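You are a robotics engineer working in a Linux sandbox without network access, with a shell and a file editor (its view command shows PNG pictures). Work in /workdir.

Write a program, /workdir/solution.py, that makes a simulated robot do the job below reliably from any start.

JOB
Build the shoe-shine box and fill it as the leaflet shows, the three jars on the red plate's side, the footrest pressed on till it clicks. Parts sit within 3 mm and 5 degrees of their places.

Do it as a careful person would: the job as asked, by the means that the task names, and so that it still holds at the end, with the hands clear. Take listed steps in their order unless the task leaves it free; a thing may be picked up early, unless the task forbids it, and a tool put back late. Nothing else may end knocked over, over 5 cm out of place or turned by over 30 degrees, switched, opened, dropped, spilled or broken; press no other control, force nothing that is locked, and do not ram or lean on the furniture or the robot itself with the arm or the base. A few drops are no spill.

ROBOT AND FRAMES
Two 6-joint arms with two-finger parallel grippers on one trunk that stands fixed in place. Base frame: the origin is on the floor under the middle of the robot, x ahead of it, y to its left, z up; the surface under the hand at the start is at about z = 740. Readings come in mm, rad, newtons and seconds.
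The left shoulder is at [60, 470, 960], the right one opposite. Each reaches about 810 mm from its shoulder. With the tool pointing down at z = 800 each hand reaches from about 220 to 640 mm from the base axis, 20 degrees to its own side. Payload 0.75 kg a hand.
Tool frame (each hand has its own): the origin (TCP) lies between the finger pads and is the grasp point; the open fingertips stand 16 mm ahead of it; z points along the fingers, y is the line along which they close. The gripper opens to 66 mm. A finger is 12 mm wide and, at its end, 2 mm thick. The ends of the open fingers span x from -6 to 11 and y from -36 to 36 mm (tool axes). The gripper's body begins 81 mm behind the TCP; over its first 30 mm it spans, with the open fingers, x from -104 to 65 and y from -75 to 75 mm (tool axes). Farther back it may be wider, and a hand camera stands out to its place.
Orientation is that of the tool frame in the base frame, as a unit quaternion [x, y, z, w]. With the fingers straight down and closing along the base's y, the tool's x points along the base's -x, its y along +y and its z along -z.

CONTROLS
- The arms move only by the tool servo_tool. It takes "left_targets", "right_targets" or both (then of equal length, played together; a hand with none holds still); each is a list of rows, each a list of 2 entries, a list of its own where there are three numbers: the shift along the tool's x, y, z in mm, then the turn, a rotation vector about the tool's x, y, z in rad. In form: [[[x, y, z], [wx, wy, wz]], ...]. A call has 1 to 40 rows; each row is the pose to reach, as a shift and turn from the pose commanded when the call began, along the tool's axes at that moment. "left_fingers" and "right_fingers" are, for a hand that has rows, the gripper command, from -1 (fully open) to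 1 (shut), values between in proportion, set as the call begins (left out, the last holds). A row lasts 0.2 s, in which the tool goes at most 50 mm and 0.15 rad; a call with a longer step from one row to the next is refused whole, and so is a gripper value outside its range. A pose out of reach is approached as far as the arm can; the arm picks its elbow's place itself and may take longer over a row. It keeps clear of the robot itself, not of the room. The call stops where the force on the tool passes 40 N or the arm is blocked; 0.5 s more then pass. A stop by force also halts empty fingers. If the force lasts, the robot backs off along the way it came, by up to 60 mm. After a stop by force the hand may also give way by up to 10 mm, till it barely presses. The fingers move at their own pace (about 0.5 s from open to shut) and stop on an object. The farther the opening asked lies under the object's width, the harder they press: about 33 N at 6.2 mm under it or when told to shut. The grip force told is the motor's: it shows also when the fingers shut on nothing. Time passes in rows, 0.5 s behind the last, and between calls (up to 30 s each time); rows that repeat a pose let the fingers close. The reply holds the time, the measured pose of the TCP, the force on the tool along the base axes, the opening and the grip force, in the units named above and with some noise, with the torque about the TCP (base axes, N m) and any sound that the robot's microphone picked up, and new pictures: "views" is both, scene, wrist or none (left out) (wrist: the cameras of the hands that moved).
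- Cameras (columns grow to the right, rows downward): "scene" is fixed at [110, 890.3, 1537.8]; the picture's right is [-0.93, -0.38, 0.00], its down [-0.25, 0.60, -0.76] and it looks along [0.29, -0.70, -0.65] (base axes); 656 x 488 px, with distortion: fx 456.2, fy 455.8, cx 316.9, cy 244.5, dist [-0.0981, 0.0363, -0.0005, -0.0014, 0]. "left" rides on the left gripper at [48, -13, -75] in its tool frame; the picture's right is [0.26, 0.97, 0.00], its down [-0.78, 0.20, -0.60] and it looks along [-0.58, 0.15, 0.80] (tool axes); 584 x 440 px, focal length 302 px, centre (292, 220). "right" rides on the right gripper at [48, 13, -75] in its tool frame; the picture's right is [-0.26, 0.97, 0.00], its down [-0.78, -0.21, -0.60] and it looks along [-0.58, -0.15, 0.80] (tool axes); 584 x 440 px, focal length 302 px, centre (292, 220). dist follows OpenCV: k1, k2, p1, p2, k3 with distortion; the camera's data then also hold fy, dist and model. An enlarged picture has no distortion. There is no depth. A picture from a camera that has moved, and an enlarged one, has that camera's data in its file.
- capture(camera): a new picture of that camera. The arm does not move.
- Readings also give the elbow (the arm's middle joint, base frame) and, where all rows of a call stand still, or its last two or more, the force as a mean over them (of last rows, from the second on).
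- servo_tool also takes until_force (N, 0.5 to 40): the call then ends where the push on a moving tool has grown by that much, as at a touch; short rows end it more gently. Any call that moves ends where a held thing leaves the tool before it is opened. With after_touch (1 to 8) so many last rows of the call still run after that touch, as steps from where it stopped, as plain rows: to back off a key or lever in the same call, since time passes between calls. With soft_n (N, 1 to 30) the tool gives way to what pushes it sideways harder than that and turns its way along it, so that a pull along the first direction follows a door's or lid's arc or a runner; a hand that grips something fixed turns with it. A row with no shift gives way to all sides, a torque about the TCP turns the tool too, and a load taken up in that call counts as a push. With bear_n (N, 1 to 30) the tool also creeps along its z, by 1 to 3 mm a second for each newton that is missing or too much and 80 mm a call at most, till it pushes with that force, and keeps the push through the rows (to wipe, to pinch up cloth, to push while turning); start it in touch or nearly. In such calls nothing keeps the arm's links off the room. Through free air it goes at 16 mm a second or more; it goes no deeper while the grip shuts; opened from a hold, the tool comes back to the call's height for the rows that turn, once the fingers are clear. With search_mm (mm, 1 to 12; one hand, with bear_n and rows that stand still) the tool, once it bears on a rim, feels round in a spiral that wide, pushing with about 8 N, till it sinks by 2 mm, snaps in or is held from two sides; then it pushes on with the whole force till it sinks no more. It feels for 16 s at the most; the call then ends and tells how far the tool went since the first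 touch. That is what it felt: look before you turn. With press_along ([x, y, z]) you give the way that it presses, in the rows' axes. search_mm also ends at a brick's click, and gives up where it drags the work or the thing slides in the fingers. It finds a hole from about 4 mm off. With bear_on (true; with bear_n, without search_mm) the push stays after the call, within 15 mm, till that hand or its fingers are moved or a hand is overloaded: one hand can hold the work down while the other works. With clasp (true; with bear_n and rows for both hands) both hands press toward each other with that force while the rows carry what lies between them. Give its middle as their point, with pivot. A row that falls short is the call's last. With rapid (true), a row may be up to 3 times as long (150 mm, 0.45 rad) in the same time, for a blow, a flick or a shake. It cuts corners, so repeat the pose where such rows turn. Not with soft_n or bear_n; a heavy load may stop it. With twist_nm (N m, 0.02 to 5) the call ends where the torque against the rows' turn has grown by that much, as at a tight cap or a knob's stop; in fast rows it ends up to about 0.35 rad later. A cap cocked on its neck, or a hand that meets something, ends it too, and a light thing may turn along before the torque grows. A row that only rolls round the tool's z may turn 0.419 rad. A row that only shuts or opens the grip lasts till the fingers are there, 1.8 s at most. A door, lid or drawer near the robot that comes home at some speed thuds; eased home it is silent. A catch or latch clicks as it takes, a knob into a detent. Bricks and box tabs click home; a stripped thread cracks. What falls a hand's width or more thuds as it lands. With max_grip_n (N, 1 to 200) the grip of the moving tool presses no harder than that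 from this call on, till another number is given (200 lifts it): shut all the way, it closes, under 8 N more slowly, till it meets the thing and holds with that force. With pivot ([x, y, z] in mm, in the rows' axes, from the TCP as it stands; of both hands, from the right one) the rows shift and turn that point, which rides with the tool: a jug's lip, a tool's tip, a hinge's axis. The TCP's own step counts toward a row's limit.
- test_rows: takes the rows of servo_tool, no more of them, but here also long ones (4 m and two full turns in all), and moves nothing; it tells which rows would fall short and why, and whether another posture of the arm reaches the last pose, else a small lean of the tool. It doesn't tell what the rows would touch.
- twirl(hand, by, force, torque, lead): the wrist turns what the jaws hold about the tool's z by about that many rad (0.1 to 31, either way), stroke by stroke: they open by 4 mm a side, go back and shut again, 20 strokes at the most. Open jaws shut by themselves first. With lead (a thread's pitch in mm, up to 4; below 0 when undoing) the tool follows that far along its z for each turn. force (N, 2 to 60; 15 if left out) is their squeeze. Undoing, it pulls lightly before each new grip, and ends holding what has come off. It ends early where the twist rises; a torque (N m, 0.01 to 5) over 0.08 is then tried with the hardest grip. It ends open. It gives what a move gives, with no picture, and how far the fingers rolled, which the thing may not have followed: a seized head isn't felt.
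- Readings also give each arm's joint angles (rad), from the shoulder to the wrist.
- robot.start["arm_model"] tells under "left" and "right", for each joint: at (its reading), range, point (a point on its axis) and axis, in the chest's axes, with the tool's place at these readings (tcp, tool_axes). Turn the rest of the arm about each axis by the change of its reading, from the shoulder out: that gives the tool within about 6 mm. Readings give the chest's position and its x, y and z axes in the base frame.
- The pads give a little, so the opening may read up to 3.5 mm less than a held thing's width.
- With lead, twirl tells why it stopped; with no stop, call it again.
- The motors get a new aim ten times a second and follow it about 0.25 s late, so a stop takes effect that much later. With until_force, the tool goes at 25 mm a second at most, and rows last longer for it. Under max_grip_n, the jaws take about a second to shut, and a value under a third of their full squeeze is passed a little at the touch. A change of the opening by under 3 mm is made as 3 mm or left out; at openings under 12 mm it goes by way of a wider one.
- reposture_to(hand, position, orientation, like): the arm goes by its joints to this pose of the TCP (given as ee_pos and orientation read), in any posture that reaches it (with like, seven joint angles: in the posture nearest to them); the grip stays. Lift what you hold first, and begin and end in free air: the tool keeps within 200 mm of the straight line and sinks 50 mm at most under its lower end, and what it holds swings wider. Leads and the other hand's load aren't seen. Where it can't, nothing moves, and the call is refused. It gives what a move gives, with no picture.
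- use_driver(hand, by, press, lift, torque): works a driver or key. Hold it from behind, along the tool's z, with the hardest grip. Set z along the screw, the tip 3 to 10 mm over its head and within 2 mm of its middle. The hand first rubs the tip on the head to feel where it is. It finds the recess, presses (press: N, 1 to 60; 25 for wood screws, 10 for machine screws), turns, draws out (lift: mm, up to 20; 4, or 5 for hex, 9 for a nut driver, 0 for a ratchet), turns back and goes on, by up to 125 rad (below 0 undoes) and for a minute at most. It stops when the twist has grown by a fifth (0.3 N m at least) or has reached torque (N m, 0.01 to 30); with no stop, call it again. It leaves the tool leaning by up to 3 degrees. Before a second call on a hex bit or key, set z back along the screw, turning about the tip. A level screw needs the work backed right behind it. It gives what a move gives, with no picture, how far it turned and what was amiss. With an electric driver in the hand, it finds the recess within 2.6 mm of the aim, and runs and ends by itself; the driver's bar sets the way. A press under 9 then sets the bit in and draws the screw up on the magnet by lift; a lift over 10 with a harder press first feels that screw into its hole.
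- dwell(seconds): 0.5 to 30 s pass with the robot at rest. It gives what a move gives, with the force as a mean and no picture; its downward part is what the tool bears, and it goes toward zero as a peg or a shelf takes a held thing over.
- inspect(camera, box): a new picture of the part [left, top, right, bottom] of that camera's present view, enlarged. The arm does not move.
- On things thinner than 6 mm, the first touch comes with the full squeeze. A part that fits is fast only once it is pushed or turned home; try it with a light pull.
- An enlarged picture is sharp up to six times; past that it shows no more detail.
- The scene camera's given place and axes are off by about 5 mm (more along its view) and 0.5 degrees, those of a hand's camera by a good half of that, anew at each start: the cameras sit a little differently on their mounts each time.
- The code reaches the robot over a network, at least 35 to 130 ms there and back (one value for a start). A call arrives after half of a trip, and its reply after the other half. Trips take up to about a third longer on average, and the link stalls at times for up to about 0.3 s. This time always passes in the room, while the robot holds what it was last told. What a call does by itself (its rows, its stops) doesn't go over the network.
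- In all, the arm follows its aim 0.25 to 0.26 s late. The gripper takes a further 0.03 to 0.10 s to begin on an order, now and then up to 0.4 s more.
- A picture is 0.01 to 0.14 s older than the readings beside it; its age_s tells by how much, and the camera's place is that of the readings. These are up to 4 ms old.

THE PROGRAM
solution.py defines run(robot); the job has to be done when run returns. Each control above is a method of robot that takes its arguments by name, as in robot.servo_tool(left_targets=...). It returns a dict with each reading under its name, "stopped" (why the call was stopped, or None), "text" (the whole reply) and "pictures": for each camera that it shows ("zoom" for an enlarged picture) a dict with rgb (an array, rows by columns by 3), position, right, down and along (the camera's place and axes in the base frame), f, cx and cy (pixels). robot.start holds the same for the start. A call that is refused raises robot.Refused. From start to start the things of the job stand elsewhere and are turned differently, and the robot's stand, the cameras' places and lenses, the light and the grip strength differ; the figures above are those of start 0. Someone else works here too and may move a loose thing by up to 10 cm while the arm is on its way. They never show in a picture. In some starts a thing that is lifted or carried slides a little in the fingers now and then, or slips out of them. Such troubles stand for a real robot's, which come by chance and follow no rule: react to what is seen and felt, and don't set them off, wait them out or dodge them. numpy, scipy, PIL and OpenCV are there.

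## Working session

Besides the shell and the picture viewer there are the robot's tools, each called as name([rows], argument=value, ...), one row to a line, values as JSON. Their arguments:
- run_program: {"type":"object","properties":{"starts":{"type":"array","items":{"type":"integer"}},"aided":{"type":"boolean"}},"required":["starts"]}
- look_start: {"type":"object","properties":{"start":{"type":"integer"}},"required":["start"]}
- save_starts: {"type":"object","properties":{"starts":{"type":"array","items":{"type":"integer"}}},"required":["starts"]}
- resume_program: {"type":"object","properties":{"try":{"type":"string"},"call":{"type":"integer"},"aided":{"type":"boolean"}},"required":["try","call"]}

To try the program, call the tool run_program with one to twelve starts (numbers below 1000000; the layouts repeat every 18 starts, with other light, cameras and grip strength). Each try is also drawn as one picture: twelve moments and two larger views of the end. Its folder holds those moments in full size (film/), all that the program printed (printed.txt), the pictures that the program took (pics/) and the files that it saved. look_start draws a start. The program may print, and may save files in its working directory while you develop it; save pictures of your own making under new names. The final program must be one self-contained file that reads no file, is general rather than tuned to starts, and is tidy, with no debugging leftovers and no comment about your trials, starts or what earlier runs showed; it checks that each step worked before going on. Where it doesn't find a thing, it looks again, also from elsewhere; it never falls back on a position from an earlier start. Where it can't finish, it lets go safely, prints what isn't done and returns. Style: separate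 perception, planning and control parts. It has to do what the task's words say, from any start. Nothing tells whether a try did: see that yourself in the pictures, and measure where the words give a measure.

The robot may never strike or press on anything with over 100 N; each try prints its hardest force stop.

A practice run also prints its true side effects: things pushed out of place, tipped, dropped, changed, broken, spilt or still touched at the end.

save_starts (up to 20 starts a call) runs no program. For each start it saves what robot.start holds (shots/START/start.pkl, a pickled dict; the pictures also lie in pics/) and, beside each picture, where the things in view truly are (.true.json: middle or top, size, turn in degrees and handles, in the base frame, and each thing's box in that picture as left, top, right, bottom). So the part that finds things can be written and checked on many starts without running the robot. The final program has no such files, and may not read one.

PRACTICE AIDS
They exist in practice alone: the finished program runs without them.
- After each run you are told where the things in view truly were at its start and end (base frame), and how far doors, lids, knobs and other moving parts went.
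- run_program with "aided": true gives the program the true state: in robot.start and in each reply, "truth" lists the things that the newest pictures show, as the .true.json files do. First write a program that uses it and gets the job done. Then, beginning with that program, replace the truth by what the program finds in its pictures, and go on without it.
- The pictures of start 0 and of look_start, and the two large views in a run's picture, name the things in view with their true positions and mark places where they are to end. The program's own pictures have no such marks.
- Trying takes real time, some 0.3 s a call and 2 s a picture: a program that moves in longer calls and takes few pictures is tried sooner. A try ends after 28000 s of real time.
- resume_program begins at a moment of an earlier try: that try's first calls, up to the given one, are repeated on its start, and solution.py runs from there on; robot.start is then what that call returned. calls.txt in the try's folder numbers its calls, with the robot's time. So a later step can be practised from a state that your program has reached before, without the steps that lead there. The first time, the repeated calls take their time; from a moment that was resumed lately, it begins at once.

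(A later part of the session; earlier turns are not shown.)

```bash
cd /workdir; cat src/g_grasps.py src/i_transfer.py
```

```text
# ======================================================================================
# Planning: where things belong, and how they can be held
# ======================================================================================

FITS = {
    POST: (None, 7.0, 12.0, (0.3, 0.3, 0.35, 1.6, 1.6, 1.5)),
    LONG_PANEL: (POST, 114.0, WALL, (0.5, 0.4, 0.3, 1.0, 0.15, 0.2)),
    SHORT_PANEL: (POST, 67.0, WALL, (0.5, 0.4, 0.3, 1.0, 0.25, 0.3)),
    DIVIDER: (LONG_PANEL, 74.5, WALL, (0.5, 0.5, 0.3, 1.0, 0.2, 0.4)),
    HANDLE: (SHORT_PANEL, 121.5, WALL, (0.5, 0.4, 0.3, 0.8, 0.15, 0.2)),
    RAIL: (POST, POST_Y, 12.0, (1.5, 1.5, 0.4, 0.7, 0.3, 1.0)),
    FOOTREST: (HANDLE, 28.0, 9.0, (0.8, 1.8, 1.5, 1.5, 1.0, 1.0)),
}
STANDS = (None, 20.0, WALL, (4.0, 4.0, 0.2, 0.15, 0.15, 0.1))
TOLERANCE, ANGLE_TOLERANCE = 3.0, 5.0


class Goal:
    """A place in the box, in the floor's frame.

    A part meets its mates at two mouths, `span` either way along its x, and goes into them by
    `rise` mm. Then it is free to move within its `play`.
    """

    def __init__(self, kind, x, y, z, yaw=0):
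        self.kind, self.T, self.body = kind, upright(x, y, z, yaw * RAD), None
        self.mate, self.span, self.rise, play = FITS.get(kind, STANDS)
        self.play = leeway(*play)
        self.ends = vec((-self.span, 0, kind.shape.low[2]), (self.span, 0, kind.shape.low[2]))
        self.mouths = self.ends + self.rise * UP


def leaflet_steps():
    """The leaflet's steps in their order; within a step the order is free."""
    corners = ((-1, -1), (1, -1), (1, 1), (-1, 1))
    return [
        [Goal(POST, sx * POST_X, sy * POST_Y, 0, 90 * k) for k, (sx, sy) in enumerate(corners)],
        [Goal(LONG_PANEL, 0, s * POST_Y, 0, 90 + 90 * s) for s in (-1, 1)],
        [Goal(SHORT_PANEL, s * POST_X, 0, 0, 90 * s) for s in (-1, 1)],
        [Goal(DIVIDER, s * DIVIDER_X, 0, 0, 90) for s in (-1, 1)],
        [Goal(HANDLE, 0, 0, 0)],
        [Goal(RAIL, s * POST_X, 0, 46, 90) for s in (-1, 1)],
        [Goal(kind, s * ITEM_X, -ITEM_Y, 0) for s, kind in ((0, BROWN_JAR), (-1, BLACK_JAR), (1, WHITE_JAR))],
        [Goal(kind, s * ITEM_X, ITEM_Y, 0) for s, kind in ((0, BRUSH), (-1, BOTTLE), (1, CAN))],
        [Goal(FOOTREST, 0, 0, 126)],
    ]


class Box:
    """The box, as far as it is built."""

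    def __init__(self, scene):
        self.scene, self.steps, self.clicked = scene, leaflet_steps(), False
        self.goals = [goal for step in self.steps for goal in step]

    def open_goals(self):
        """The empty goals of the first step that is not done."""
        steps = ([goal for goal in step if goal.body is None] for step in self.steps)
        return next((goals for goals in steps if goals), [])

    def loose(self, kind):
        return [body for body in self.scene.all(kind) if body.seat is None]

    def open_places(self, kind):
        return [self.place(goal) for goal in self.goals if goal.kind is kind and goal.body is None]

    def mates(self, goal):
        """The filled goals whose parts take a goal's two ends; none if that is the floor."""
        filled = [g for g in self.goals if g.kind is goal.mate and g.body is not None]
        return [min(filled, key=lambda g: g.kind.shape.distance(apply(inverse(g.T), [mouth])))
                for mouth in apply(goal.T, goal.mouths) if filled]

    def lean(self, goal):
        """How far each of a goal's mouths is from its place, in its axes, as the mates really stand."""
        off = np.zeros((2, 3))
        for k, mate in enumerate(self.mates(goal)):
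            off[k] = apply(inverse(goal.T) @ mate.body.T @ inverse(mate.T) @ goal.T, goal.mouths[k]) - goal.mouths[k]
        return off

    def place(self, goal):
        return self.scene.floor.world() @ goal.T

    def misfit(self, goal, body):
        """How far each end of a body is from its place, in the goal's axes."""
        return apply(inverse(self.place(goal)) @ body.world(), goal.ends) - goal.ends

    def error(self, goal, body):
        """How far a body is from its place, in mm at its middle and in degrees."""
        T = inverse(self.place(goal)) @ body.world()
        angle = tilt_of(T) if goal.kind.round else min(norm(rot_log(T[:3, :3] @ rot_z(goal.kind.same)), 1))
        off = apply(T, body.shape.middle) - body.shape.middle
        return norm(off * (1, 1, 0.4 if goal.kind.round else 1)), angle / RAD

    def sits(self, goal, body):
        """Whether a body is at its place. One that fits into others cannot be as far off as it may seem."""
        distance, angle = self.error(goal, body)
        if goal.kind is FOOTREST:
            return self.clicked and distance < 3 * TOLERANCE
        if goal.kind.round:
            return distance < TOLERANCE - 0.9 and angle < ANGLE_TOLERANCE
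        return distance < TOLERANCE + 0.5 and angle < ANGLE_TOLERANCE + 1 and self.misfit(goal, body)[:, 2].max() < 2.5

    def fill(self, goal, body):
        """Notes that a body sits at a goal, and so within the play that it has there."""
        belief, yaw = self.scene.belief, yaw_of(inverse(self.place(goal)) @ body.world())
        belief.attach(body, self.scene.floor)
        belief.turn(body, pose(rot_z(-yaw if goal.kind.round else wrap(yaw, np.pi) - yaw)))
        if goal.kind.round:
            self.scene.stand(body)
        else:
            belief.loosen(body, wobble(body, 0.5))
            belief.update(body, self.scene.floor, goal.T, np.linalg.inv(0.4 * goal.play))
        goal.body, body.seat, body.play = body, goal.T, goal.play

    def take_stock(self):
        """Empties the goals whose parts are gone or off, and fills those at which a loose part sits."""
        for goal in self.goals:
            if goal.body not in self.scene.things:
                goal.body = None
            elif goal.kind.round and self.error(goal, goal.body)[0] > TOLERANCE - 0.4 + 1.5 * self.clicked:
                self.scene.belief.attach(goal.body, None)
                goal.body.seat = goal.body = None
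            for body in self.loose(goal.kind):
                if goal.body is None and body.parent is None and self.sits(goal, body):
                    self.fill(goal, body)


class Grasp:
    """A tool pose in a thing's frame, the thing's width there, and how unwelcome that hold is."""

    def __init__(self, T, width, cost=0.0):
        self.T, self.width, self.cost = T, width, cost
        self.opening = min(FULL_GAP, width + 13)


def pinches(point, closing, width, cost=0.0, ahead=0.0, count=24):
    """The grasps that close along an axis on a point, which lies `ahead` of the TCP."""
    y = unit(closing)
    z = unit(np.cross(y, np.cross(-UP, y))) if abs(y[2]) < 0.9 else vec(0, 1, 0)
    square_on = pose(np.c_[np.cross(y, z), y, z], point)
    return [Grasp(square_on @ pose(rot_y(pitch) @ rot_z(roll)) @ pose(p=-FINGER_TIP * ahead / 16), width, cost + ahead / 12)
            for pitch in np.arange(count) * 2 * np.pi / count for roll in HALVES]


def board_pinches(places, thickness, z=33):
    grasps = []
    for x in places:
        grasps += pinches((x, 0, z), (0, 1, 0), thickness, (x / 55) ** 2, count=48 if abs(x) > 90 else 24)
        grasps += pinches((x, 0, WALL / 2), UP, WALL, 3 + (x / 55) ** 2, 17 - thickness / 2)
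    return grasps


def round_pinches(*levels):
    return [grasp for z, width, cost, ahead in levels
            for grasp in pinches((0, 0, z), (0, 1, 0), width, cost, ahead, 48 if ahead > 12 else 24)]


def all_pinches(kind):
    if kind is POST:
        by_pin = [grasp for k, closing in enumerate(rot_z(np.arange(16) * np.pi / 16)[:, 0])
                  for grasp in pinches((0, 0, 54), closing, 9, 2.5, 12.5, 48)
                  if grasp.T[2, 2] < -0.3 and (grasp.T[2, 0] > 0.7 or (k % 2 == 0 and grasp.T[2, 0] > -0.3))]
        holds = (24, 0, 0), (36, 0.3, 0), (12, 1, 0), (23, 0.5, 8), (39, 0.5, 12)
        return by_pin + [grasp for closing in np.eye(3)[:2] for z, cost, ahead in holds
                         for grasp in pinches((0, 0, z), closing, 28, cost, ahead)]
    if kind is LONG_PANEL:
        return board_pinches((0, -22, 22, -58, 58, -75, 75, -92, 92, -106, 106), 10)
    if kind is SHORT_PANEL:
        return board_pinches((-18, 18, -33, 33, -48, 48), 10)
    if kind is DIVIDER:
        return board_pinches((20, 36, 52), 6)
    if kind is HANDLE:
        return [grasp for x, z, cost in ((0, 120, 0), (22, 118, 0.2), (45, 114, 0.7), (62, 105, 1.3), (62, 60, 2), (0, 30, 2))
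                for grasp in pinches((x, 0, z), (0, 1, 0), 10, cost)] + board_pinches((105,), 10)
    if kind is RAIL:
        return [grasp for x in (0, 25, 50) for ahead in (13, 14.5)
                for grasp in pinches((x, 0, 6), (0, 1, 0), 28, (x / 55) ** 2, ahead)]
    if kind is FOOTREST:
        return [grasp for x, width in ((0, 53), (-30, 51), (30, 55)) for ahead in (2, 8)
                for grasp in pinches((x, 0, 16), (0, 1, 0), width, (x / 25) ** 2, ahead)]
    if kind is BOTTLE:
        return round_pinches((93, 23.6, 0, 0), (94, 23.6, 0, 13), (55, 43.6, 0.5, 0), (30, 43.6, 1, 0))
    if kind is CAN:
        return round_pinches((85, 42, 0, 0), (91, 42, 0, 13), (60, 43.6, 0.3, 0), (35, 43.6, 1, 0))
    if kind is BRUSH:
        return round_pinches((67, 29.6, 0, 6), (67, 29.6, 0, 13), (70, 29.6, 1.5, 16), (42, 18, 1, 6), (24, 45, 2, 8))
    return round_pinches((45, 47, 0, 0), (54, 47, 0.3, 0), (55, 47, 0, 13), (22, 45, 1, 0))


@functools.cache
def grasps_of(kind):
    """The grasps of a kind that leave room for the hand; its `same` turns give the others."""
    grasps = all_pinches(kind)
    poses, space = np.array([g.T for g in grasps]), Space([Body(kind)], ())
    opened, shut = (space.hand(poses, np.array([getattr(g, size) for g in grasps])) for size in ("opening", "width"))
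    return list(itertools.compress(grasps, (opened > 1.5) & (shut > -1.4)))


# ======================================================================================
# Planning: by which hands and grasps a thing gets to its goal
# ======================================================================================

REGRASP_COST, HANDOVER_COST = 4.0, 12.0
MEETING_PLACES = ((380, 0, 960), (380, 0, 1030))
STAGE_RISE = 45.0
AHEAD, AT_HAND, AT_LAST, PICKING = (0.08, 1.5), (0.03, 0.0), (0.0, -1.5), (0.0, 1.5)


def stop_costs(arm, places, grasps, rise, space, margins=AHEAD):
    """For each place and grasp, what it costs to take or leave a thing there: going along the
    fingers with the hand open, and straight up or down by `rise` with it shut. The `margins` are
    the least room that the joints (at the place) and the hand have to keep."""
    reserve, least = margins
    poses = (places[..., None, :, :] @ np.array([g.T for g in grasps]))
    widths, openings = (np.broadcast_to([getattr(g, size) for g in grasps], poses.shape[:-2])
                        for size in ("width", "opening"))
    stations = [(poses, openings), (poses @ shift(z=-BACK_OFF), openings), (shift(z=rise + 10) @ poses, widths),
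                (poses @ shift(z=-BACK_OFF / 2), openings), (shift(z=rise / 2) @ poses, widths)]
    ease, room = np.where(poses[..., 2, 2] < -0.25, 1.0, -1.0), np.full(widths.shape, Space.FAR)
    for (T, _), slack in zip(stations, (-reserve, 0.0, 0.0)):
        live = ease > 0
        ease[live] = np.minimum(ease[live], joint_room(arm.tool.readings_for(T[live])) + slack)
    for T, gap in stations:
        live = (ease > 0) & (room > least)
        room[live] = np.minimum(room[live], space.hand(T[live], gap[live]))
    costs = 2 * ramp(ease, 0.27, 0) ** 2 + 2 * ramp(room, 7, 1.5) ** 2 + 2.5 * (1 + poses[..., 2, 2])
    return np.where((ease > 0) & (room > least), costs, np.inf)


def cover_cost(kind, place, space):
    """Nothing, or no end of cost if something stands in the way straight over a thing's place."""
    return np.inf if space.shape(shift(z=vec(52, 64)) @ place, kind.shape, 5).min() < -1.5 else 0.0


def picking_costs(arm, body, grasps, space):
    """For each of a thing's like turns and each grasp, what it costs to lift it from where it rests."""
    places = body.world() @ pose(rot_z(body.kind.same))
    return stop_costs(arm, places, grasps, 30, space, PICKING) + cover_cost(body.kind, body.world(), space)


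def placing_costs(arm, floor, goal, grasps, space, margins=AHEAD):
    """For each grasp, what it costs to put a thing in at its goal, and how it is turned there.

    A round thing may be set down a little tilted, as it rights itself.
    """
    tilts = vec(0, -7, 7) * RAD if goal.kind.round else vec(0)
    turns = shift(z=23 * np.abs(tilts)) @ pose(rot_z(goal.kind.same))[:, None] @ pose(rot_x(tilts))
    turns = turns.reshape(-1, 4, 4)
    costs = stop_costs(arm, floor @ goal.T @ turns, grasps, goal.rise, space, margins) + 0.3 * turns[:, 2, 3:]
    costs += cover_cost(goal.kind, floor @ goal.T, space)
    return costs.min(0) + [g.cost for g in grasps], turns[costs.argmin(0)]


def goal_costs(arms, floor, goals, some):
    """What it would cost to fill some of the goals, each in its turn, with the floor at that pose."""
    built, costs = [Body(FLOOR, floor)], {}
    for goal in goals:
        if goal in some:
            costs[goal] = min(placing_costs(arm, floor, goal, grasps_of(goal.kind), Space(built))[0].min() for arm in arms)
        built.append(Body(goal.kind, floor @ goal.T))
    return costs


def floor_move(arms, scene, goals):
    """How far to draw the floor so that all goals are in reach, and which rails are in its way."""
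    def trouble(costs):
        return sum(np.clip(cost - 2.2, 0, 10) for cost in costs.values())

    floor = scene.floor.world()
    costs = goal_costs(arms, floor, goals, goals)
    hard = [goal for goal in goals if costs[goal] > 2.2]
    options = [(trouble(costs) - 2.5, vec(0, 0), [])]
    for length, bearing in itertools.product((25, 40, 55, 70), vec(0, -30, 30, -60, 60) * RAD):
        offset = -length * vec(np.cos(bearing), np.sin(bearing))
        there = shift(*offset) @ floor
        near = [body for body in scene.things if body is not scene.floor and Space([body], ()).shape(
            there[None], FLOOR.shape, 8)[0] < (27 if body.kind in (RAIL, *BOARDS) else 12)]
        effort = length / 40 + 0.7 * len(near)
        movable = all(body.kind is RAIL and body.world()[0, 3] + offset[0] > 272 for body in near)
        if movable and effort < min(option[0] for option in options):
            options.append((effort + trouble(goal_costs(arms, there, goals, hard)), offset, near))
    for _, offset, near in sorted(options, key=lambda option: option[0]):
        if not offset.any() or max(goal_costs(arms, shift(*offset) @ floor, goals, goals).values()) < np.inf:
            return offset, near


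class Transfer:
    """The ways from anywhere to a thing's goal: direct, set down and taken anew, or handed over.

    They are worked out for the scene as it is, or as it will be `after` another transfer.
    """

    def __init__(self, planner, body, goal, after=None):
        self.planner, self.rig, self.scene, self.body, self.goal = planner, planner.rig, planner.scene, body, goal
        self.others = planner.standing(body)
        if after is not None:
            self.others.remove(after.body)
            self.others.append(Body(after.goal.kind, self.scene.floor.world() @ after.goal.T))
        self.space, self.grasps = Space(self.others), grasps_of(body.kind)
        self.turns = pose(rot_z(body.kind.same))

    def direct(self):
        return {arm: self._placing(arm, self.grasps)[0] for arm in self.rig.arms}

    def _placing(self, arm, grasps, margins=AHEAD):
        return placing_costs(arm, self.scene.floor.world(), self.goal, grasps, self.space, margins)

    def stages(self):
        """Poses on the table or the box's floor, between the arms or by the nearer one, where the thing can be left."""
        kind, floor = self.body.kind, self.scene.floor
        attitudes = [rot_z(yaw) for yaw in np.arange(0, 2 * np.pi / len(kind.same) - 1e-6, np.pi / 6)]
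        if tilt_of(self.body.world()) > 0.8 and kind is POST:
            attitudes += [rot_z(yaw) @ rot_y(np.pi / 2) @ rot_z(side) for yaw in np.arange(8) * np.pi / 4 for side in QUARTERS]
        x, y = np.mgrid[290:520:12, -160:161 + 380 * (kind in BOARDS):16].reshape(2, -1)
        between, shoulder = np.abs(y) < 161, SHOULDER["left"]
        reach = np.hypot(x - shoulder[0], np.where(between, np.abs(y), -y) + shoulder[1])
        on_floor = Space([b for b in self.others if b is not floor], ())
        on_table = Space(self.others + self.scene.rack, ())
        stages = []
        for attitude in attitudes:
            poses = shift(x, y) @ resting(kind, attitude, TABLE_Z)
            corners = apply(poses, list(itertools.product(*zip(kind.shape.low, kind.shape.high))))
            local = apply(inverse(floor.world()), corners)[..., :2]
            over = between & ((np.abs(local) < (140, 68)).all((1, 2)) | (np.abs(local.mean(1)) < (80, 35)).all(1))
            beside = ~over & self.scene.on_table(corners).all(1)
            poses[over, 2, 3] += floor.world()[2, 3] - TABLE_Z
            room = np.zeros(len(poses))
            for some, space in ((over, on_floor), (beside, on_table)):
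                room[some] = np.minimum(*(space.shape(shift(z=z) @ poses[some], kind.shape, 8) for z in (0, 35)))
            for some in np.array([over, beside & between, beside & ~between]) & (room > 7):
                if some.any():
                    stages.append(poses[some][(reach - 4 * room)[some].argmin()])
        return np.reshape(stages, (-1, 4, 4))

    def _stage_stops(self, arm, grasps, margins=AHEAD):
        return stop_costs(arm, self.stages[:, None] @ self.turns, grasps, STAGE_RISE, self.space, margins)

    def prospects(self):
        """What the rest of the way costs from each stage, and from each arm's each grasp."""
        holding = np.array([g.cost for g in self.grasps])
        stops = {arm: self._stage_stops(arm, self.grasps).min(1) for arm in self.rig.arms}
        onward = dict(self.direct)
        for _ in range(3):
            staged = REGRASP_COST + np.min([(stops[arm] + onward[arm]).min(1) for arm in onward], axis=0)
            for arm in onward:
                by_stage = (stops[arm] + staged[:, None]).min(0, initial=np.inf) + holding
                onward[arm] = np.minimum(self.direct[arm], by_stage)
        return staged, onward

    def handover(self, giver, given):
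        """How the other hand can take the thing from a grasp: cost, its grasp, the giver's pose."""
        taker, shape = self.rig.other(giver), self.body.shape
        hand = Space([Body(FINGER[sign], given.T @ shift(y=sign * gap / 2)) for sign in (-1, 1)
                      for gap in (given.width, given.opening)] + [Body(PALM, given.T)], ())
        headings = HANDED[giver.side] * vec(20, 45, 70, 95, 120) * RAD
        attitudes = tool_turn(headings[:, None], vec(10, 30, 50, 70, 90) * RAD)[:, :, None] @ rot_z(np.arange(12) * np.pi / 6)
        tools = pose(attitudes.reshape(-1, 1, 3, 3), MEETING_PLACES).reshape(-1, 4, 4)
        tools = tools @ pose(p=-apply(inverse(given.T), shape.middle))
        ease = joint_room(giver.tool.readings_for(tools))
        usable = ease > 0.1
        usable[usable] = np.minimum(self.space.hand(tools[usable], given.width),
                                    self.space.shape(tools[usable] @ inverse(given.T), shape, 8)) > 20
        tools, ease, costs = tools[usable], ease[usable], self.prospects[1][taker]
        for k in np.argsort(costs)[:np.isfinite(costs).sum()]:
            for turn in self.turns[::1 + len(self.turns) // 12]:
                grasp = Grasp(turn @ self.grasps[k].T, self.grasps[k].width)
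                way = grasp.T @ shift(z=-BACK_OFF * vec(0, 0.5, 1))
                if len(tools) and hand.hand(way, grasp.opening).min() > 10:
                    taking = (tools @ inverse(given.T))[:, None] @ way
                    both = np.minimum(ease, joint_room(taker.tool.readings_for(taking)).min(1))
                    best = both.argmax()
                    if both[best] > 0.1 and self.space.hand(taking[best], grasp.opening).min() > 20:
                        return HANDOVER_COST + costs[k], grasp, tools[best]
        return np.inf, None, None

    def pickup(self, direct_only, without=()):
        """The best way to take the thing from where it rests, if some others were gone: cost, arm and grasp."""
        space = Space([body for body in self.others if body not in without])
        stops = {arm: picking_costs(arm, self.body, self.grasps, space) for arm in self.rig.arms}

        def options(onward):
            for arm, costs in stops.items():
                total = costs.min(0) + onward[arm] + self.planner.whim * self.planner.rng.random(len(self.grasps))
                for k in np.argsort(total)[:6]:
                    grasp = self.grasps[k]
                    yield total[k], arm, Grasp(self.turns[costs[:, k].argmin()] @ grasp.T, grasp.width)

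        def cheapest(some):
            return min(some, key=lambda option: option[0])

        best = cheapest(options(self.direct))
        if direct_only:
            return best
        best = cheapest(options(self.prospects[1]))
        if best[0] == np.inf:
            holding = dict.fromkeys(stops, [g.cost for g in self.grasps])
            best = cheapest([best] + [(cost + self.handover(arm, grasp)[0], arm, grasp)
                                      for cost, arm, grasp in options(holding) if cost < np.inf])
        return best

    def best_stage(self, arm, onward=0.0):
        """Where the thing in a hand can best be left, if going on from each stage costs that much: cost, pose."""
        costs = self._stage_stops(arm, [arm.grasp], AT_HAND)[..., 0] + np.reshape(onward, (-1, 1))
        if not np.isfinite(costs).any():
            return np.inf, None
        stage, turn = np.unravel_index(costs.argmin(), costs.shape)
        return costs.min(), self.stages[stage] @ self.turns[turn]

    def next_move(self, arm):
        """What to do with the thing in a hand: ("place", its turn at the goal), ("stage", a pose),
        ("hand over", (the other hand's grasp, this hand's pose)) or (None, None)."""
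        cost, turn = (column[0] for column in self._placing(arm, [arm.grasp], AT_HAND))
        staged, stage = (np.inf, None) if cost < 2 * REGRASP_COST else self.best_stage(arm, self.prospects[0])
        if min(cost, staged) < np.inf:
            return ("place", turn) if cost <= staged else ("stage", stage)
        cost, *meeting = self.handover(arm, arm.grasp)
        return ("hand over", meeting) if cost < np.inf else (None, None)


def starts(planner, box, goals):
    """The ways to begin on one of some goals, the best first; each is an arm, a grasp and a transfer."""
    def ranked(transfers, direct_only, limit):
        options = [(*transfer.pickup(direct_only), transfer) for transfer in transfers]
        return [option[1:] for option in sorted(options, key=lambda option: option[0]) if option[0] < limit]

    for kind in dict.fromkeys(goal.kind for goal in goals):
        transfers = {goal: [Transfer(planner, body, goal) for body in box.loose(kind)]
                     for goal in goals if goal.kind is kind}
        yield from ranked(itertools.chain(*transfers.values()), True, REGRASP_COST)
        for some in transfers.values():
            yield from ranked(some, False, np.inf)


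def leaves_a_way(planner, box, goals, transfer):
    """Whether the second long panel, which the handle board hems in, can still be placed after a transfer."""
    rest = [Transfer(planner, body, goal, transfer) for goal in goals for body in box.loose(LONG_PANEL)
            if goal.kind is LONG_PANEL and goal is not transfer.goal and body is not transfer.body]
    return all(other.pickup(False)[0] < np.inf for other in rest)


def side_move(planner, body, places):
    """The best way to set a thing down at one of some places: cost, arm, grasp and place."""
    grasps, turns, space = grasps_of(body.kind), pose(rot_z(body.kind.same)), Space(planner.standing(body))
    best = np.inf, None, None, None
    for arm in planner.rig.arms:
        picking = picking_costs(arm, body, grasps, space) + [grasp.cost for grasp in grasps]
        for rank, place in enumerate(places if np.isfinite(picking).any() else ()):
            leaving = stop_costs(arm, place @ turns, grasps, 30, space)
            costs = picking + (leaving.min(0) if body.kind.round else leaving) + 0.1 * rank
            turn, k = np.unravel_index(costs.argmin(), costs.shape)
            if costs.min() < best[0]:
                back = turns[leaving[:, k].argmin()] @ inverse(turns[turn]) if body.kind.round else np.eye(4)
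                best = costs.min(), arm, Grasp(turns[turn] @ grasps[k].T, grasps[k].width), place @ back
    return best


def hindrance(planner, box, goals):
    """A loose thing that can be moved and is one of the fewest that keep a thing of the step from being taken."""
    transfers = [Transfer(planner, body, goal) for goal in goals for body in box.loose(goal.kind)]
    for count, transfer in itertools.product((1, 2, 3), transfers):
        near = sorted((b for b in transfer.others if b.kind in NEEDED and b.seat is None),
                      key=lambda b: norm(b.world()[:3, 3] - transfer.body.world()[:3, 3] + (70, 0, 0)))
        for some in itertools.combinations(near[:5], count):
            if transfer.pickup(False, some)[0] < np.inf:
                for body in some:
                    if side_move(planner, body, planner.free_places(body))[0] < np.inf:
                        return body
    return None
```

```bash
cd /workdir; cat src/f_search.py src/d_belief.py
```

```text
# ======================================================================================
# Perception: finding things
# ======================================================================================

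TABLE_AREA = (vec(230, -640), vec(860, 700))
FALLEN_DOUBTS = (4.0, 3.0, 4.0, 5.0)


def resting(kind, turn, height):
    """The pose of a thing that is turned so and rests at that height, centred on the origin."""
    corners = np.vstack(kind.shape.corners) @ turn.T
    middle = turn @ kind.shape.middle
    return pose(turn, (-middle[0], -middle[1], height - corners[:, 2].min()))


def righted(body):
    """The pose of a round thing that was let go on its rim and has come to stand."""
    T = body.world()
    return upright(*(T[:3, 3] - UP * body.shape.high[0] * np.sin(tilt_of(T))), yaw_of(T))


def upturned(kind, T):
    """The pose of a thing that fills the same room as at T, but the other way up."""
    return T @ pose(p=kind.shape.middle) @ pose(rot_y(np.pi)) @ pose(p=-kind.shape.middle)


def camera_doubt(belief, picture, T, reference=None):
    """The covariance with which the doubt of a picture's camera blurs the pose T in `reference`."""
    through = adjoint(inverse(T) @ picture.camera.world())
    return through @ belief.doubt(picture.camera, reference) @ through.T + 1e-9 * np.eye(6)


class Chart:
    """How strongly a colour shows, taking many pictures together, in the space over the table."""

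    CELL = 3.0

    def __init__(self, colour, pictures, known, area):
        self.pictures, self.low = pictures, area[0]
        self.size = tuple(((area[1] - area[0]) / self.CELL).astype(int))
        self.images = []
        for p in pictures:
            fresh = p.beside([body for body in known if body.kind.colour == colour])
            weight = p.unscreened * (0.3 + 0.7 * fresh)
            share = colour_share(colour, p.tint(p.smooth)) * (0.4 + 0.6 * fresh)
            self.images.append(np.uint8(255 * np.dstack([share * weight, weight, p.sight(known)])))

    def layer(self, z):
        sums = np.zeros((*self.size[::-1], 2), np.float32)
        plane = np.array([[self.CELL, 0, self.low[0]], [0, self.CELL, self.low[1]], [0, 0, z], [0, 0, 1]])
        for p, image in zip(self.pictures, self.images):
            H = np.c_[np.eye(3, 2) * p.focal, np.r_[p.centre, 1]] @ inverse(p.camera.world())[:3] @ plane
            depth = H[2, 0] * np.arange(self.size[0]) + H[2, 1] * np.arange(self.size[1])[:, None] + H[2, 2]
            seen = cv2.warpPerspective(image, H, self.size, flags=cv2.WARP_INVERSE_MAP) / np.float32(255)
            weight = (depth > 30) * (depth < REMOTE * seen[..., 2] + 12) * (250 / np.maximum(depth, 200)) ** 3
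            sums += np.float32(weight)[..., None] * seen[..., :2]
        return sums[..., 0] / (sums[..., 1] + 0.03)

    def _stencils(self, kind, rest):
        """For some heights, the chart's layer and a stencil: positive in the thing, negative round it."""
        half = int((kind.shape.radius + 14) / self.CELL)
        x, y = np.meshgrid(*[np.arange(-half, half + 1) * self.CELL] * 2)
        stencils = []
        for z in np.quantile(apply(rest, kind.shape.spots)[:, 2], (0.25, 0.6, 0.93)):
            points = apply(inverse(rest), np.c_[x.ravel(), y.ravel(), np.full(x.size, z)])
            distance = kind.shape.distance(points).reshape(x.shape)
            inside, outside = distance < 1, (distance > 4) & (distance < 14)
            stencils.append((self.layer(z), np.float32(inside / (inside.sum() + 1) - 0.7 * outside / outside.sum())))
        return half, stencils

    def peaks(self, kind, rest):
        """The poses, turned and shifted from `rest`, at which the colours suggest such a thing."""
        half, stencils = self._stencils(kind, rest)
        period = 2 * np.pi / (max(len(kind.same), len(kind.alike)) if abs(rest[2, 2]) > 0.9 else 1)
        best, yaws = np.zeros((2, *self.size[::-1]), np.float32)
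        for yaw in np.linspace(0, period, int(period * kind.shape.radius / 9) + 1, endpoint=False):
            turn = cv2.getRotationMatrix2D((half, half), -yaw / RAD, 1)
            score = sum(cv2.filter2D(layer, -1, cv2.warpAffine(s, turn, s.shape), borderType=cv2.BORDER_CONSTANT)
                        for layer, s in stencils) / len(stencils)
            yaws[score > best] = yaw
            best = np.maximum(best, score)
        rows, columns = np.nonzero((best == cv2.dilate(best, np.ones((9, 9), np.uint8))) & (best > 0.1))
        order = np.argsort(-best[rows, columns])[:60]
        return [upright(*(self.low + self.CELL * vec(c, r)), 0, yaws[r, c]) @ rest
                for r, c in zip(rows[order], columns[order])]

    def lumps(self, kind):
        """Poses of any tilt and height at which the colours suggest such a thing, the best first."""
        rng, shape = np.random.default_rng(0), kind.shape
        origin, cell = np.r_[self.low, TABLE_Z], vec(self.CELL, self.CELL, 5)
        volume = np.pad([self.layer(TABLE_Z + 5 * k) for k in range(1, 34)], ((1, 1), (0, 0), (0, 0))).T
        volume[..., 0] = -1
        shell = rng.uniform(shape.low - 14, shape.high + 14, (1000, 3))
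        shell = shell[np.abs(shape.distance(shell) - 9) < 5][:len(shape.spots)]

        def values(poses, points):
            cells = ((apply(poses, points - shape.middle) - origin) / cell + 0.5).astype(int)
            return volume.ravel("F")[np.ravel_multi_index(np.moveaxis(cells, -1, 0), volume.shape, "clip", "F")]

        strength = volume.clip(0, None).ravel() ** 4 + 1e-9
        seeds = np.unravel_index(rng.choice(volume.size, 200, p=strength / strength.sum()), volume.shape)
        poses = pose(np.eye(3), origin + cell * np.transpose(seeds))
        for size in np.r_[8, np.geomspace(2, 0.12, 22)]:
            steps = rng.normal(size=(16, 6)) * np.repeat((12 * min(size, 1), 0.4 * size), 3)
            tries = poses[:, None] @ np.array([np.eye(4), *map(twist, steps)])
            scores = values(tries, shape.spots).mean(2) - 0.7 * values(tries, shell).clip(0, None).mean(2)
            poses = tries[np.arange(len(poses)), scores.argmax(1)]
        best = []
        for T in poses[np.argsort(-scores.max(1))[:60]]:
            if all(overlap(Body(kind, T @ pose(p=-shape.middle)), Body(kind, other)) < 0.7 for other in best):
                best.append(T @ pose(p=-shape.middle))
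        return best


def in_sight(body, picture, blockers):
    """The pixels of those of a body's spots that the picture shows, and their share of all."""
    points = apply(body.world(), body.shape.spots)
    seen = picture.shows(points, blockers, body)
    return picture.project(points[seen])[0], seen.mean()


def best_pictures(body, pictures, blockers, count, least=0.0):
    """The pictures that show most of a body, and largest, and more than the share `least` of it."""
    shares = vec(*[in_sight(body, p, blockers)[1] for p in pictures])
    sizes = vec(*[p.focal / max(p.project(body.world()[:3, 3])[1], 150) for p in pictures])
    worth = shares ** 1.5 * sizes * (shares > least)
    return [pictures[k] for k in np.argsort(worth)[::-1][:count] if worth[k] > 0.1]


def colour_fill(body, picture, blockers):
    """The share of a body, as far as it is in sight, that shows its colour."""
    pixels, share = in_sight(body, picture, blockers)
    return float(colour_share(body.kind.colour, picture.tint(picture.sample(pixels[None]))).mean()) if share else 0.0


def overlap(a, b):
    """The share of the body a that lies inside the body b."""
    return float((b.shape.distance(apply(inverse(b.world()) @ a.world(), a.shape.spots)) < 1).mean())


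class Guess:
    """A thing that may be there, fitted to the pictures that show it best."""

    def __init__(self, belief, kind, T, doubt, pictures, blockers):
        self.body = body = Body(kind, T)
        self.pictures = best_pictures(body, pictures, blockers, 4)
        fit = fill = count = 0
        for picture in self.pictures:
            both = doubt + camera_doubt(belief, picture, body.T)
            match = Match(body, picture, both, blockers)
            fit += match.support * match.count - 0.5 * match.strain ** 2
            fill += match.count * colour_fill(Body(kind, match.T), picture, blockers)
            count += match.count
            if match.good:
                body.T = body.T @ twist(doubt @ np.linalg.solve(both, untwist(inverse(body.T) @ match.T)))
                gained = np.linalg.solve(np.eye(6) + match.information @ both, match.information)
                doubt = doubt - doubt @ gained @ doubt
        self.support, self.fill = fit / (count + 10), fill / (count + 1)
        self.score = self.support * (0.5 + 0.5 * self.fill)


class Scene:
    """The things on the table, as far as they are known."""

    def __init__(self, belief):
        self.belief, self.floor = belief, Body(FLOOR)
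        self.things, self.rack, self.footprints = [self.floor], [], np.zeros((0, 2))
        belief.add(self.floor, np.zeros(6))

    def all(self, kind):
        return [body for body in self.things if body.kind is kind]

    def missing(self, wanted):
        """How many of the wanted things (kind: number) are not known."""
        return {kind: number - len(self.all(kind)) for kind, number in wanted.items() if len(self.all(kind)) < number}

    def on_table(self, points):
        """Which points lie among the places where things have stood, and so over the table."""
        edges = ConvexHull(np.r_[self.footprints, apply(self.floor.T, FLOOR.shape.spots)[:, :2]]).equations
        return (points[..., :2] @ edges[:, :2].T + edges[:, 2]).max(-1) < 8

    def vacant(self, body):
        return all(max(overlap(body, other), overlap(other, body)) < 0.25 for other in self.things)

    def see(self, body, picture, slack=None, starts=(), least=0.0):
        """Fits a body to a picture and, if it fits well, takes that in. Gives the match, or None.

        `slack` is the covariance of a move that the body may have made unnoticed, from where it is
        or from other `starts`. Such a move is believed only if clearly more edges fit after it.
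        """
        doubt = self.belief.doubt(body, picture.camera)
        match = first = Match(body, picture, doubt, self.things)
        if slack is not None and first.count >= 20 and (first.support < 0.62 or first.strain > 3.5):
            def worth(m):
                return (m.support - body.kind.chance) * min(m.count, first.count) - 0.3 * m.strain ** 2

            best = worth(first)
            for k, start in enumerate([body.home(), *starts]):
                other = Match(body, picture, doubt + slack, self.things, start)
                gain = worth(other) - (4 + 0.06 * first.count) * (2 if k else 1)
                if other.good and other.count >= 20 and gain > best:
                    match, best = other, gain
        if match.count >= 40:
            body.misses = body.misses + 1 if match.support < body.kind.chance else 0
        if not match.good or match.support < least:
            return None
        if match is not first:
            body.put(match.start)
            self.belief.loosen(body, slack)
        measured = inverse(picture.camera.world()) @ match.T
        self.belief.update(body, picture.camera, measured, match.information, match.pull)
        return match

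    def settle(self, body, kept):
        """Keeps only a share of what is known of how a built-in body sits within its play."""
        body.T = body.seat @ twist(kept * untwist(inverse(body.seat) @ body.T))
        self.belief.fade(body, kept, np.zeros(6))
        self.belief.loosen(body, (1 - kept ** 2) * body.play)

    def stand(self, body):
        """Takes in that a round thing has come to stand upright on the box's floor."""
        body.put(righted(body))
        body.T = upright(*body.T[:2, 3], 0, yaw_of(body.T))
        self.belief.fade(body, vec(1, 1, 0, 0, 0, 1), spread(0.5, 0.5, 0.15, 0.1, 0.1, 0))

    def check_turn(self, body, picture):
        """Turns a body to the likeliest of its look-alike turns; tells whether it stayed as it was."""
        if len(body.kind.alike) == 1:
            return True
        doubt = self.belief.doubt(body, picture.camera) + leeway(*[0.3] * 6)
        turns = pose(rot_z(body.kind.alike))
        evidence = body.turn_evidence + vec(*[
            Match(body, picture, doubt, self.things, body.world() @ turn).detail_evidence() for turn in turns])
        best = evidence.argmax()
        body.turn_evidence = np.roll(evidence, -best)
        self.belief.turn(body, turns[best])
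        return best == 0

    def forget(self, body):
        self.things.remove(body)
        self.belief.remove(body)

    def take(self, guess, doubts):
        """Adds a guessed thing to the scene."""
        body = guess.body
        if body.kind in REVERSIBLE and body.T[2, 2] < 0:
            body.T = upturned(body.kind, body.T)
        self.things.append(body)
        self.footprints = np.r_[self.footprints, apply(body.T, body.shape.spots)[:, :2]]
        self.belief.begin(body, level_doubt(body.T, *doubts))
        for picture in guess.pictures:
            self.see(body, picture)
        for picture in guess.pictures[::-1]:
            self.check_turn(body, picture)
        return body

    def locate_floor(self, pictures, also=()):
        """Begins anew with the floor where the pictures show it best, turned about as it was."""
        floor, slack = self.floor, leeway(12, 12, 0.1, 0.1, 0.1, 4)
        others = [body for body in self.things if floor not in body.chain()]
        peaks = Chart(FLOOR.colour, pictures, others, TABLE_AREA).peaks(FLOOR, upright(0, 0, TABLE_Z + 20))[:4]
        places = [min(T @ pose(rot_z(HALVES)), key=lambda turned: norm(turned - floor.T)) for T in peaks]

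        def worth(T):
            matches = [Match(floor, p, slack + camera_doubt(self.belief, p, T), self.things, T)
                       for p in best_pictures(Body(FLOOR, T), pictures, others, 3)]
            return sum(m.support * m.count for m in matches) / (sum(m.count for m in matches) + 100)

        floor.T = max([*also, *places], key=worth, default=floor.T)
        self.belief.begin(floor, slack)

    def choose(self, kind, count, places, pictures, doubts, least=0.3):
        """Adds the `count` things of a kind that fit the pictures best, starting from `places`."""
        guesses = [Guess(self.belief, kind, T, level_doubt(T, *doubts), pictures, self.things)
                   for place in places for T in place @ pose(rot_z(kind.alike))]
        chosen = []
        for guess in sorted(guesses, key=lambda g: -g.score):
            if len(chosen) < count and guess.score > least and self.vacant(guess.body):
                chosen.append(self.take(guess, doubts))
        return chosen

    def _vacant_places(self, kind, places, count):
        return list(itertools.islice((T for T in places if self.vacant(Body(kind, T))), count))

    def find_standing(self, kind, count, pictures, least):
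        """Looks for things that are laid out for the job, wherever the colours suggest one."""
        if kind in BOARDS:
            count -= len(self.find_in_rack(kind, count, pictures))
        if not count:
            return
        chart, places = Chart(kind.colour, pictures, self.things, TABLE_AREA), []
        for turn in [np.eye(3), rot_y(np.pi / 2)][:1 + (kind is POST)]:
            rest = resting(kind, turn, TABLE_Z + RACK_BASE * (kind in BOARDS))
            places += self._vacant_places(kind, chart.peaks(kind, rest), count + 3)
        if kind is POST:
            places += [T @ pose(rot_z(angle * RAD)) for T in places if tilt_of(T) < 0.1 for angle in (30, 60)]
        slack = 25.0 if kind is LEAFLET else 4 + kind.shape.radius / 25
        doubts = slack, 2.0 if kind is POST else 0.7, 0.1, slack / kind.shape.radius / RAD
        self.choose(kind, count, places, pictures, doubts, least)

    def find_in_rack(self, kind, count, pictures):
        """Looks for boards in the rack's other slots, beside those that are known."""
        boards = [body.world() for body in self.things if body.kind in BOARDS]
        places = []
        for T in [board @ shift(y=slot * RACK_PITCH) for board in boards for slot in (-2, -1, 1, 2)]:
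            if all(norm(T[:3, 3] - other[:3, 3]) > RACK_PITCH / 2 for other in places + boards):
                places.append(T)
        return self.choose(kind, count, places, pictures, (2.0, 0.5, 0.5, 0.7))

    def find_kit(self, pictures):
        """Looks for all the things as they are laid out, the clearest first."""
        for least in (0.42, 0.3):
            for kind, number in self.missing(KIT).items():
                self.find_standing(kind, number, pictures, least)
        self.rack = [Body(RACK, body.T) for body in self.things if body.kind in BOARDS]

    def find_strays(self, pictures, area, least, hints):
        """Looks for the missing things, which may lie any way up or at the poses `hints(kind)`."""
        for kind, count in self.missing(NEEDED).items():
            chart = Chart(kind.colour, pictures, self.things, area)
            places = self._vacant_places(kind, chart.lumps(kind), count + 2)
            for roll, height in itertools.product((0, *kind.falls), (0, 20)):
                rest = resting(kind, rot_x(roll * RAD), TABLE_Z + height)
                places += self._vacant_places(kind, chart.peaks(kind, rest), count)
            if kind is POST:
                places += [T @ pose(rot_z(angle * RAD)) for T in places for angle in (30, 60)]
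            if kind not in REVERSIBLE:
                places += [upturned(kind, T) for T in places]
            if kind in BOARDS:
                places += self._vacant_places(kind, [slot.T for slot in self.rack], 7)
            self.choose(kind, count, places + hints(kind), pictures, FALLEN_DOUBTS, least)

    def review(self, pictures):
        """Takes in where some pictures show the things, and forgets those that they should show and do not."""
        floor = self.floor
        others = [body for body in self.things if floor not in body.chain()]
        matches = [Match(floor, p, self.belief.doubt(floor, p.camera), self.things)
                   for p in best_pictures(floor, pictures, others, 3, 0.4)]
        if floor.misses or any(match.support < 0.45 for match in matches):
            self.locate_floor(pictures, [floor.T])
        for picture in pictures:
            self.see(floor, picture)
        floor.misses = 0
        for body in [body for body in self.things if body.kind in NEEDED and body.parent in (None, floor)]:
            telling = best_pictures(body, pictures, self.things, 4, 0.3 if body.parent else 0.6)
            seen = [self.see(body, picture, body.slack()) for picture in telling]
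            if len(telling) > (2 if body.parent else 1) and not any(seen):
                self.forget(body)


# ======================================================================================
# Perception: what is known, and how well
# ======================================================================================

class Belief:
    """A Kalman filter over the small errors of all frames: arms, cameras and things."""

    def __init__(self):
        self.P = np.zeros((0, 0))
        self.slots = {}

    def add(self, frame, deviations):
        """Begins anew with a frame, whose errors have these standard deviations."""
        if frame not in self.slots:
            self.slots[frame] = slice(len(self.P), len(self.P) + len(deviations))
            self.P = np.pad(self.P, (0, len(deviations)))
        self.fade(frame, 0.0, deviations)

    def begin(self, frame, covariance):
        self.add(frame, np.zeros(6))
        self.P[self.slots[frame], self.slots[frame]] = covariance

    def remove(self, frame):
        gone = self.slots.pop(frame)
        self.P = np.delete(np.delete(self.P, gone, 0), gone, 1)
        size = gone.stop - gone.start
        self.slots = {f: s if s.start < gone.start else slice(s.start - size, s.stop - size)
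                      for f, s in self.slots.items()}

    def save(self):
        return self.P.copy(), {frame: dict(vars(frame)) for frame in self.slots}

    def restore(self, saved):
        self.P = saved[0].copy()
        for frame, state in saved[1].items():
            vars(frame).update(state)

    def fade(self, frame, kept, deviations):
        """Keeps a share of a frame's errors and adds fresh ones."""
        slot = self.slots[frame]
        scale = np.ones(len(self.P))
        scale[slot] = kept
        self.P *= np.outer(scale, scale)
        self.P[slot, slot] += np.diag(np.square(deviations))

    def loosen(self, frame, covariance):
        """Allows for an unknown small move of a frame."""
        self.P[self.slots[frame], self.slots[frame]] += covariance

    def jacobian(self, frame, reference=None):
        """How the errors move `frame` against `reference`, in the frame's own axes."""
        J = np.zeros((6, len(self.P)))
        chain, other = frame.chain(), reference.chain() if reference else []
        for link in chain + other:
            if link in self.slots and (link in chain) != (link in other):
                J[:, self.slots[link]] = link.motions() * (1 if link in chain else -1)
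        return adjoint(inverse(frame.world())) @ J

    def doubt(self, frame, reference=None):
        J = self.jacobian(frame, reference)
        return J @ self.P @ J.T

    def attach(self, frame, parent):
        J = self.jacobian(frame, parent)
        change = np.eye(len(self.P))
        change[self.slots[frame]] = J
        self.P = change @ self.P @ change.T
        frame.attach(parent)

    def turn(self, frame, change):
        """Gives a frame other axes, without moving what is known of its errors."""
        slot = self.slots[frame]
        self.P[slot] = adjoint(inverse(change)) @ self.P[slot]
        self.P[:, slot] = self.P[:, slot] @ adjoint(inverse(change)).T
        frame.T = frame.T @ change

    def update(self, frame, reference, measured, information, pull=0.0):
        """Takes in a measurement of `frame` in `reference`, given by its information matrix and
        its gradient `pull` at the pose `measured`."""
        made = np.zeros(len(self.P))
        for _ in range(2):
            J = self.jacobian(frame, reference)
            gain = self.P @ J.T @ np.linalg.inv(np.eye(6) + information @ J @ self.P @ J.T)
            lack = untwist(inverse(frame.world()) @ reference.world() @ measured)
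            step = gain @ (information @ (lack + J @ made) + pull) - made
            for link, slot in self.slots.items():
                link.correct(step[slot])
            made += step
        self.P -= gain @ information @ J @ self.P
        self.P = (self.P + self.P.T) / 2
```

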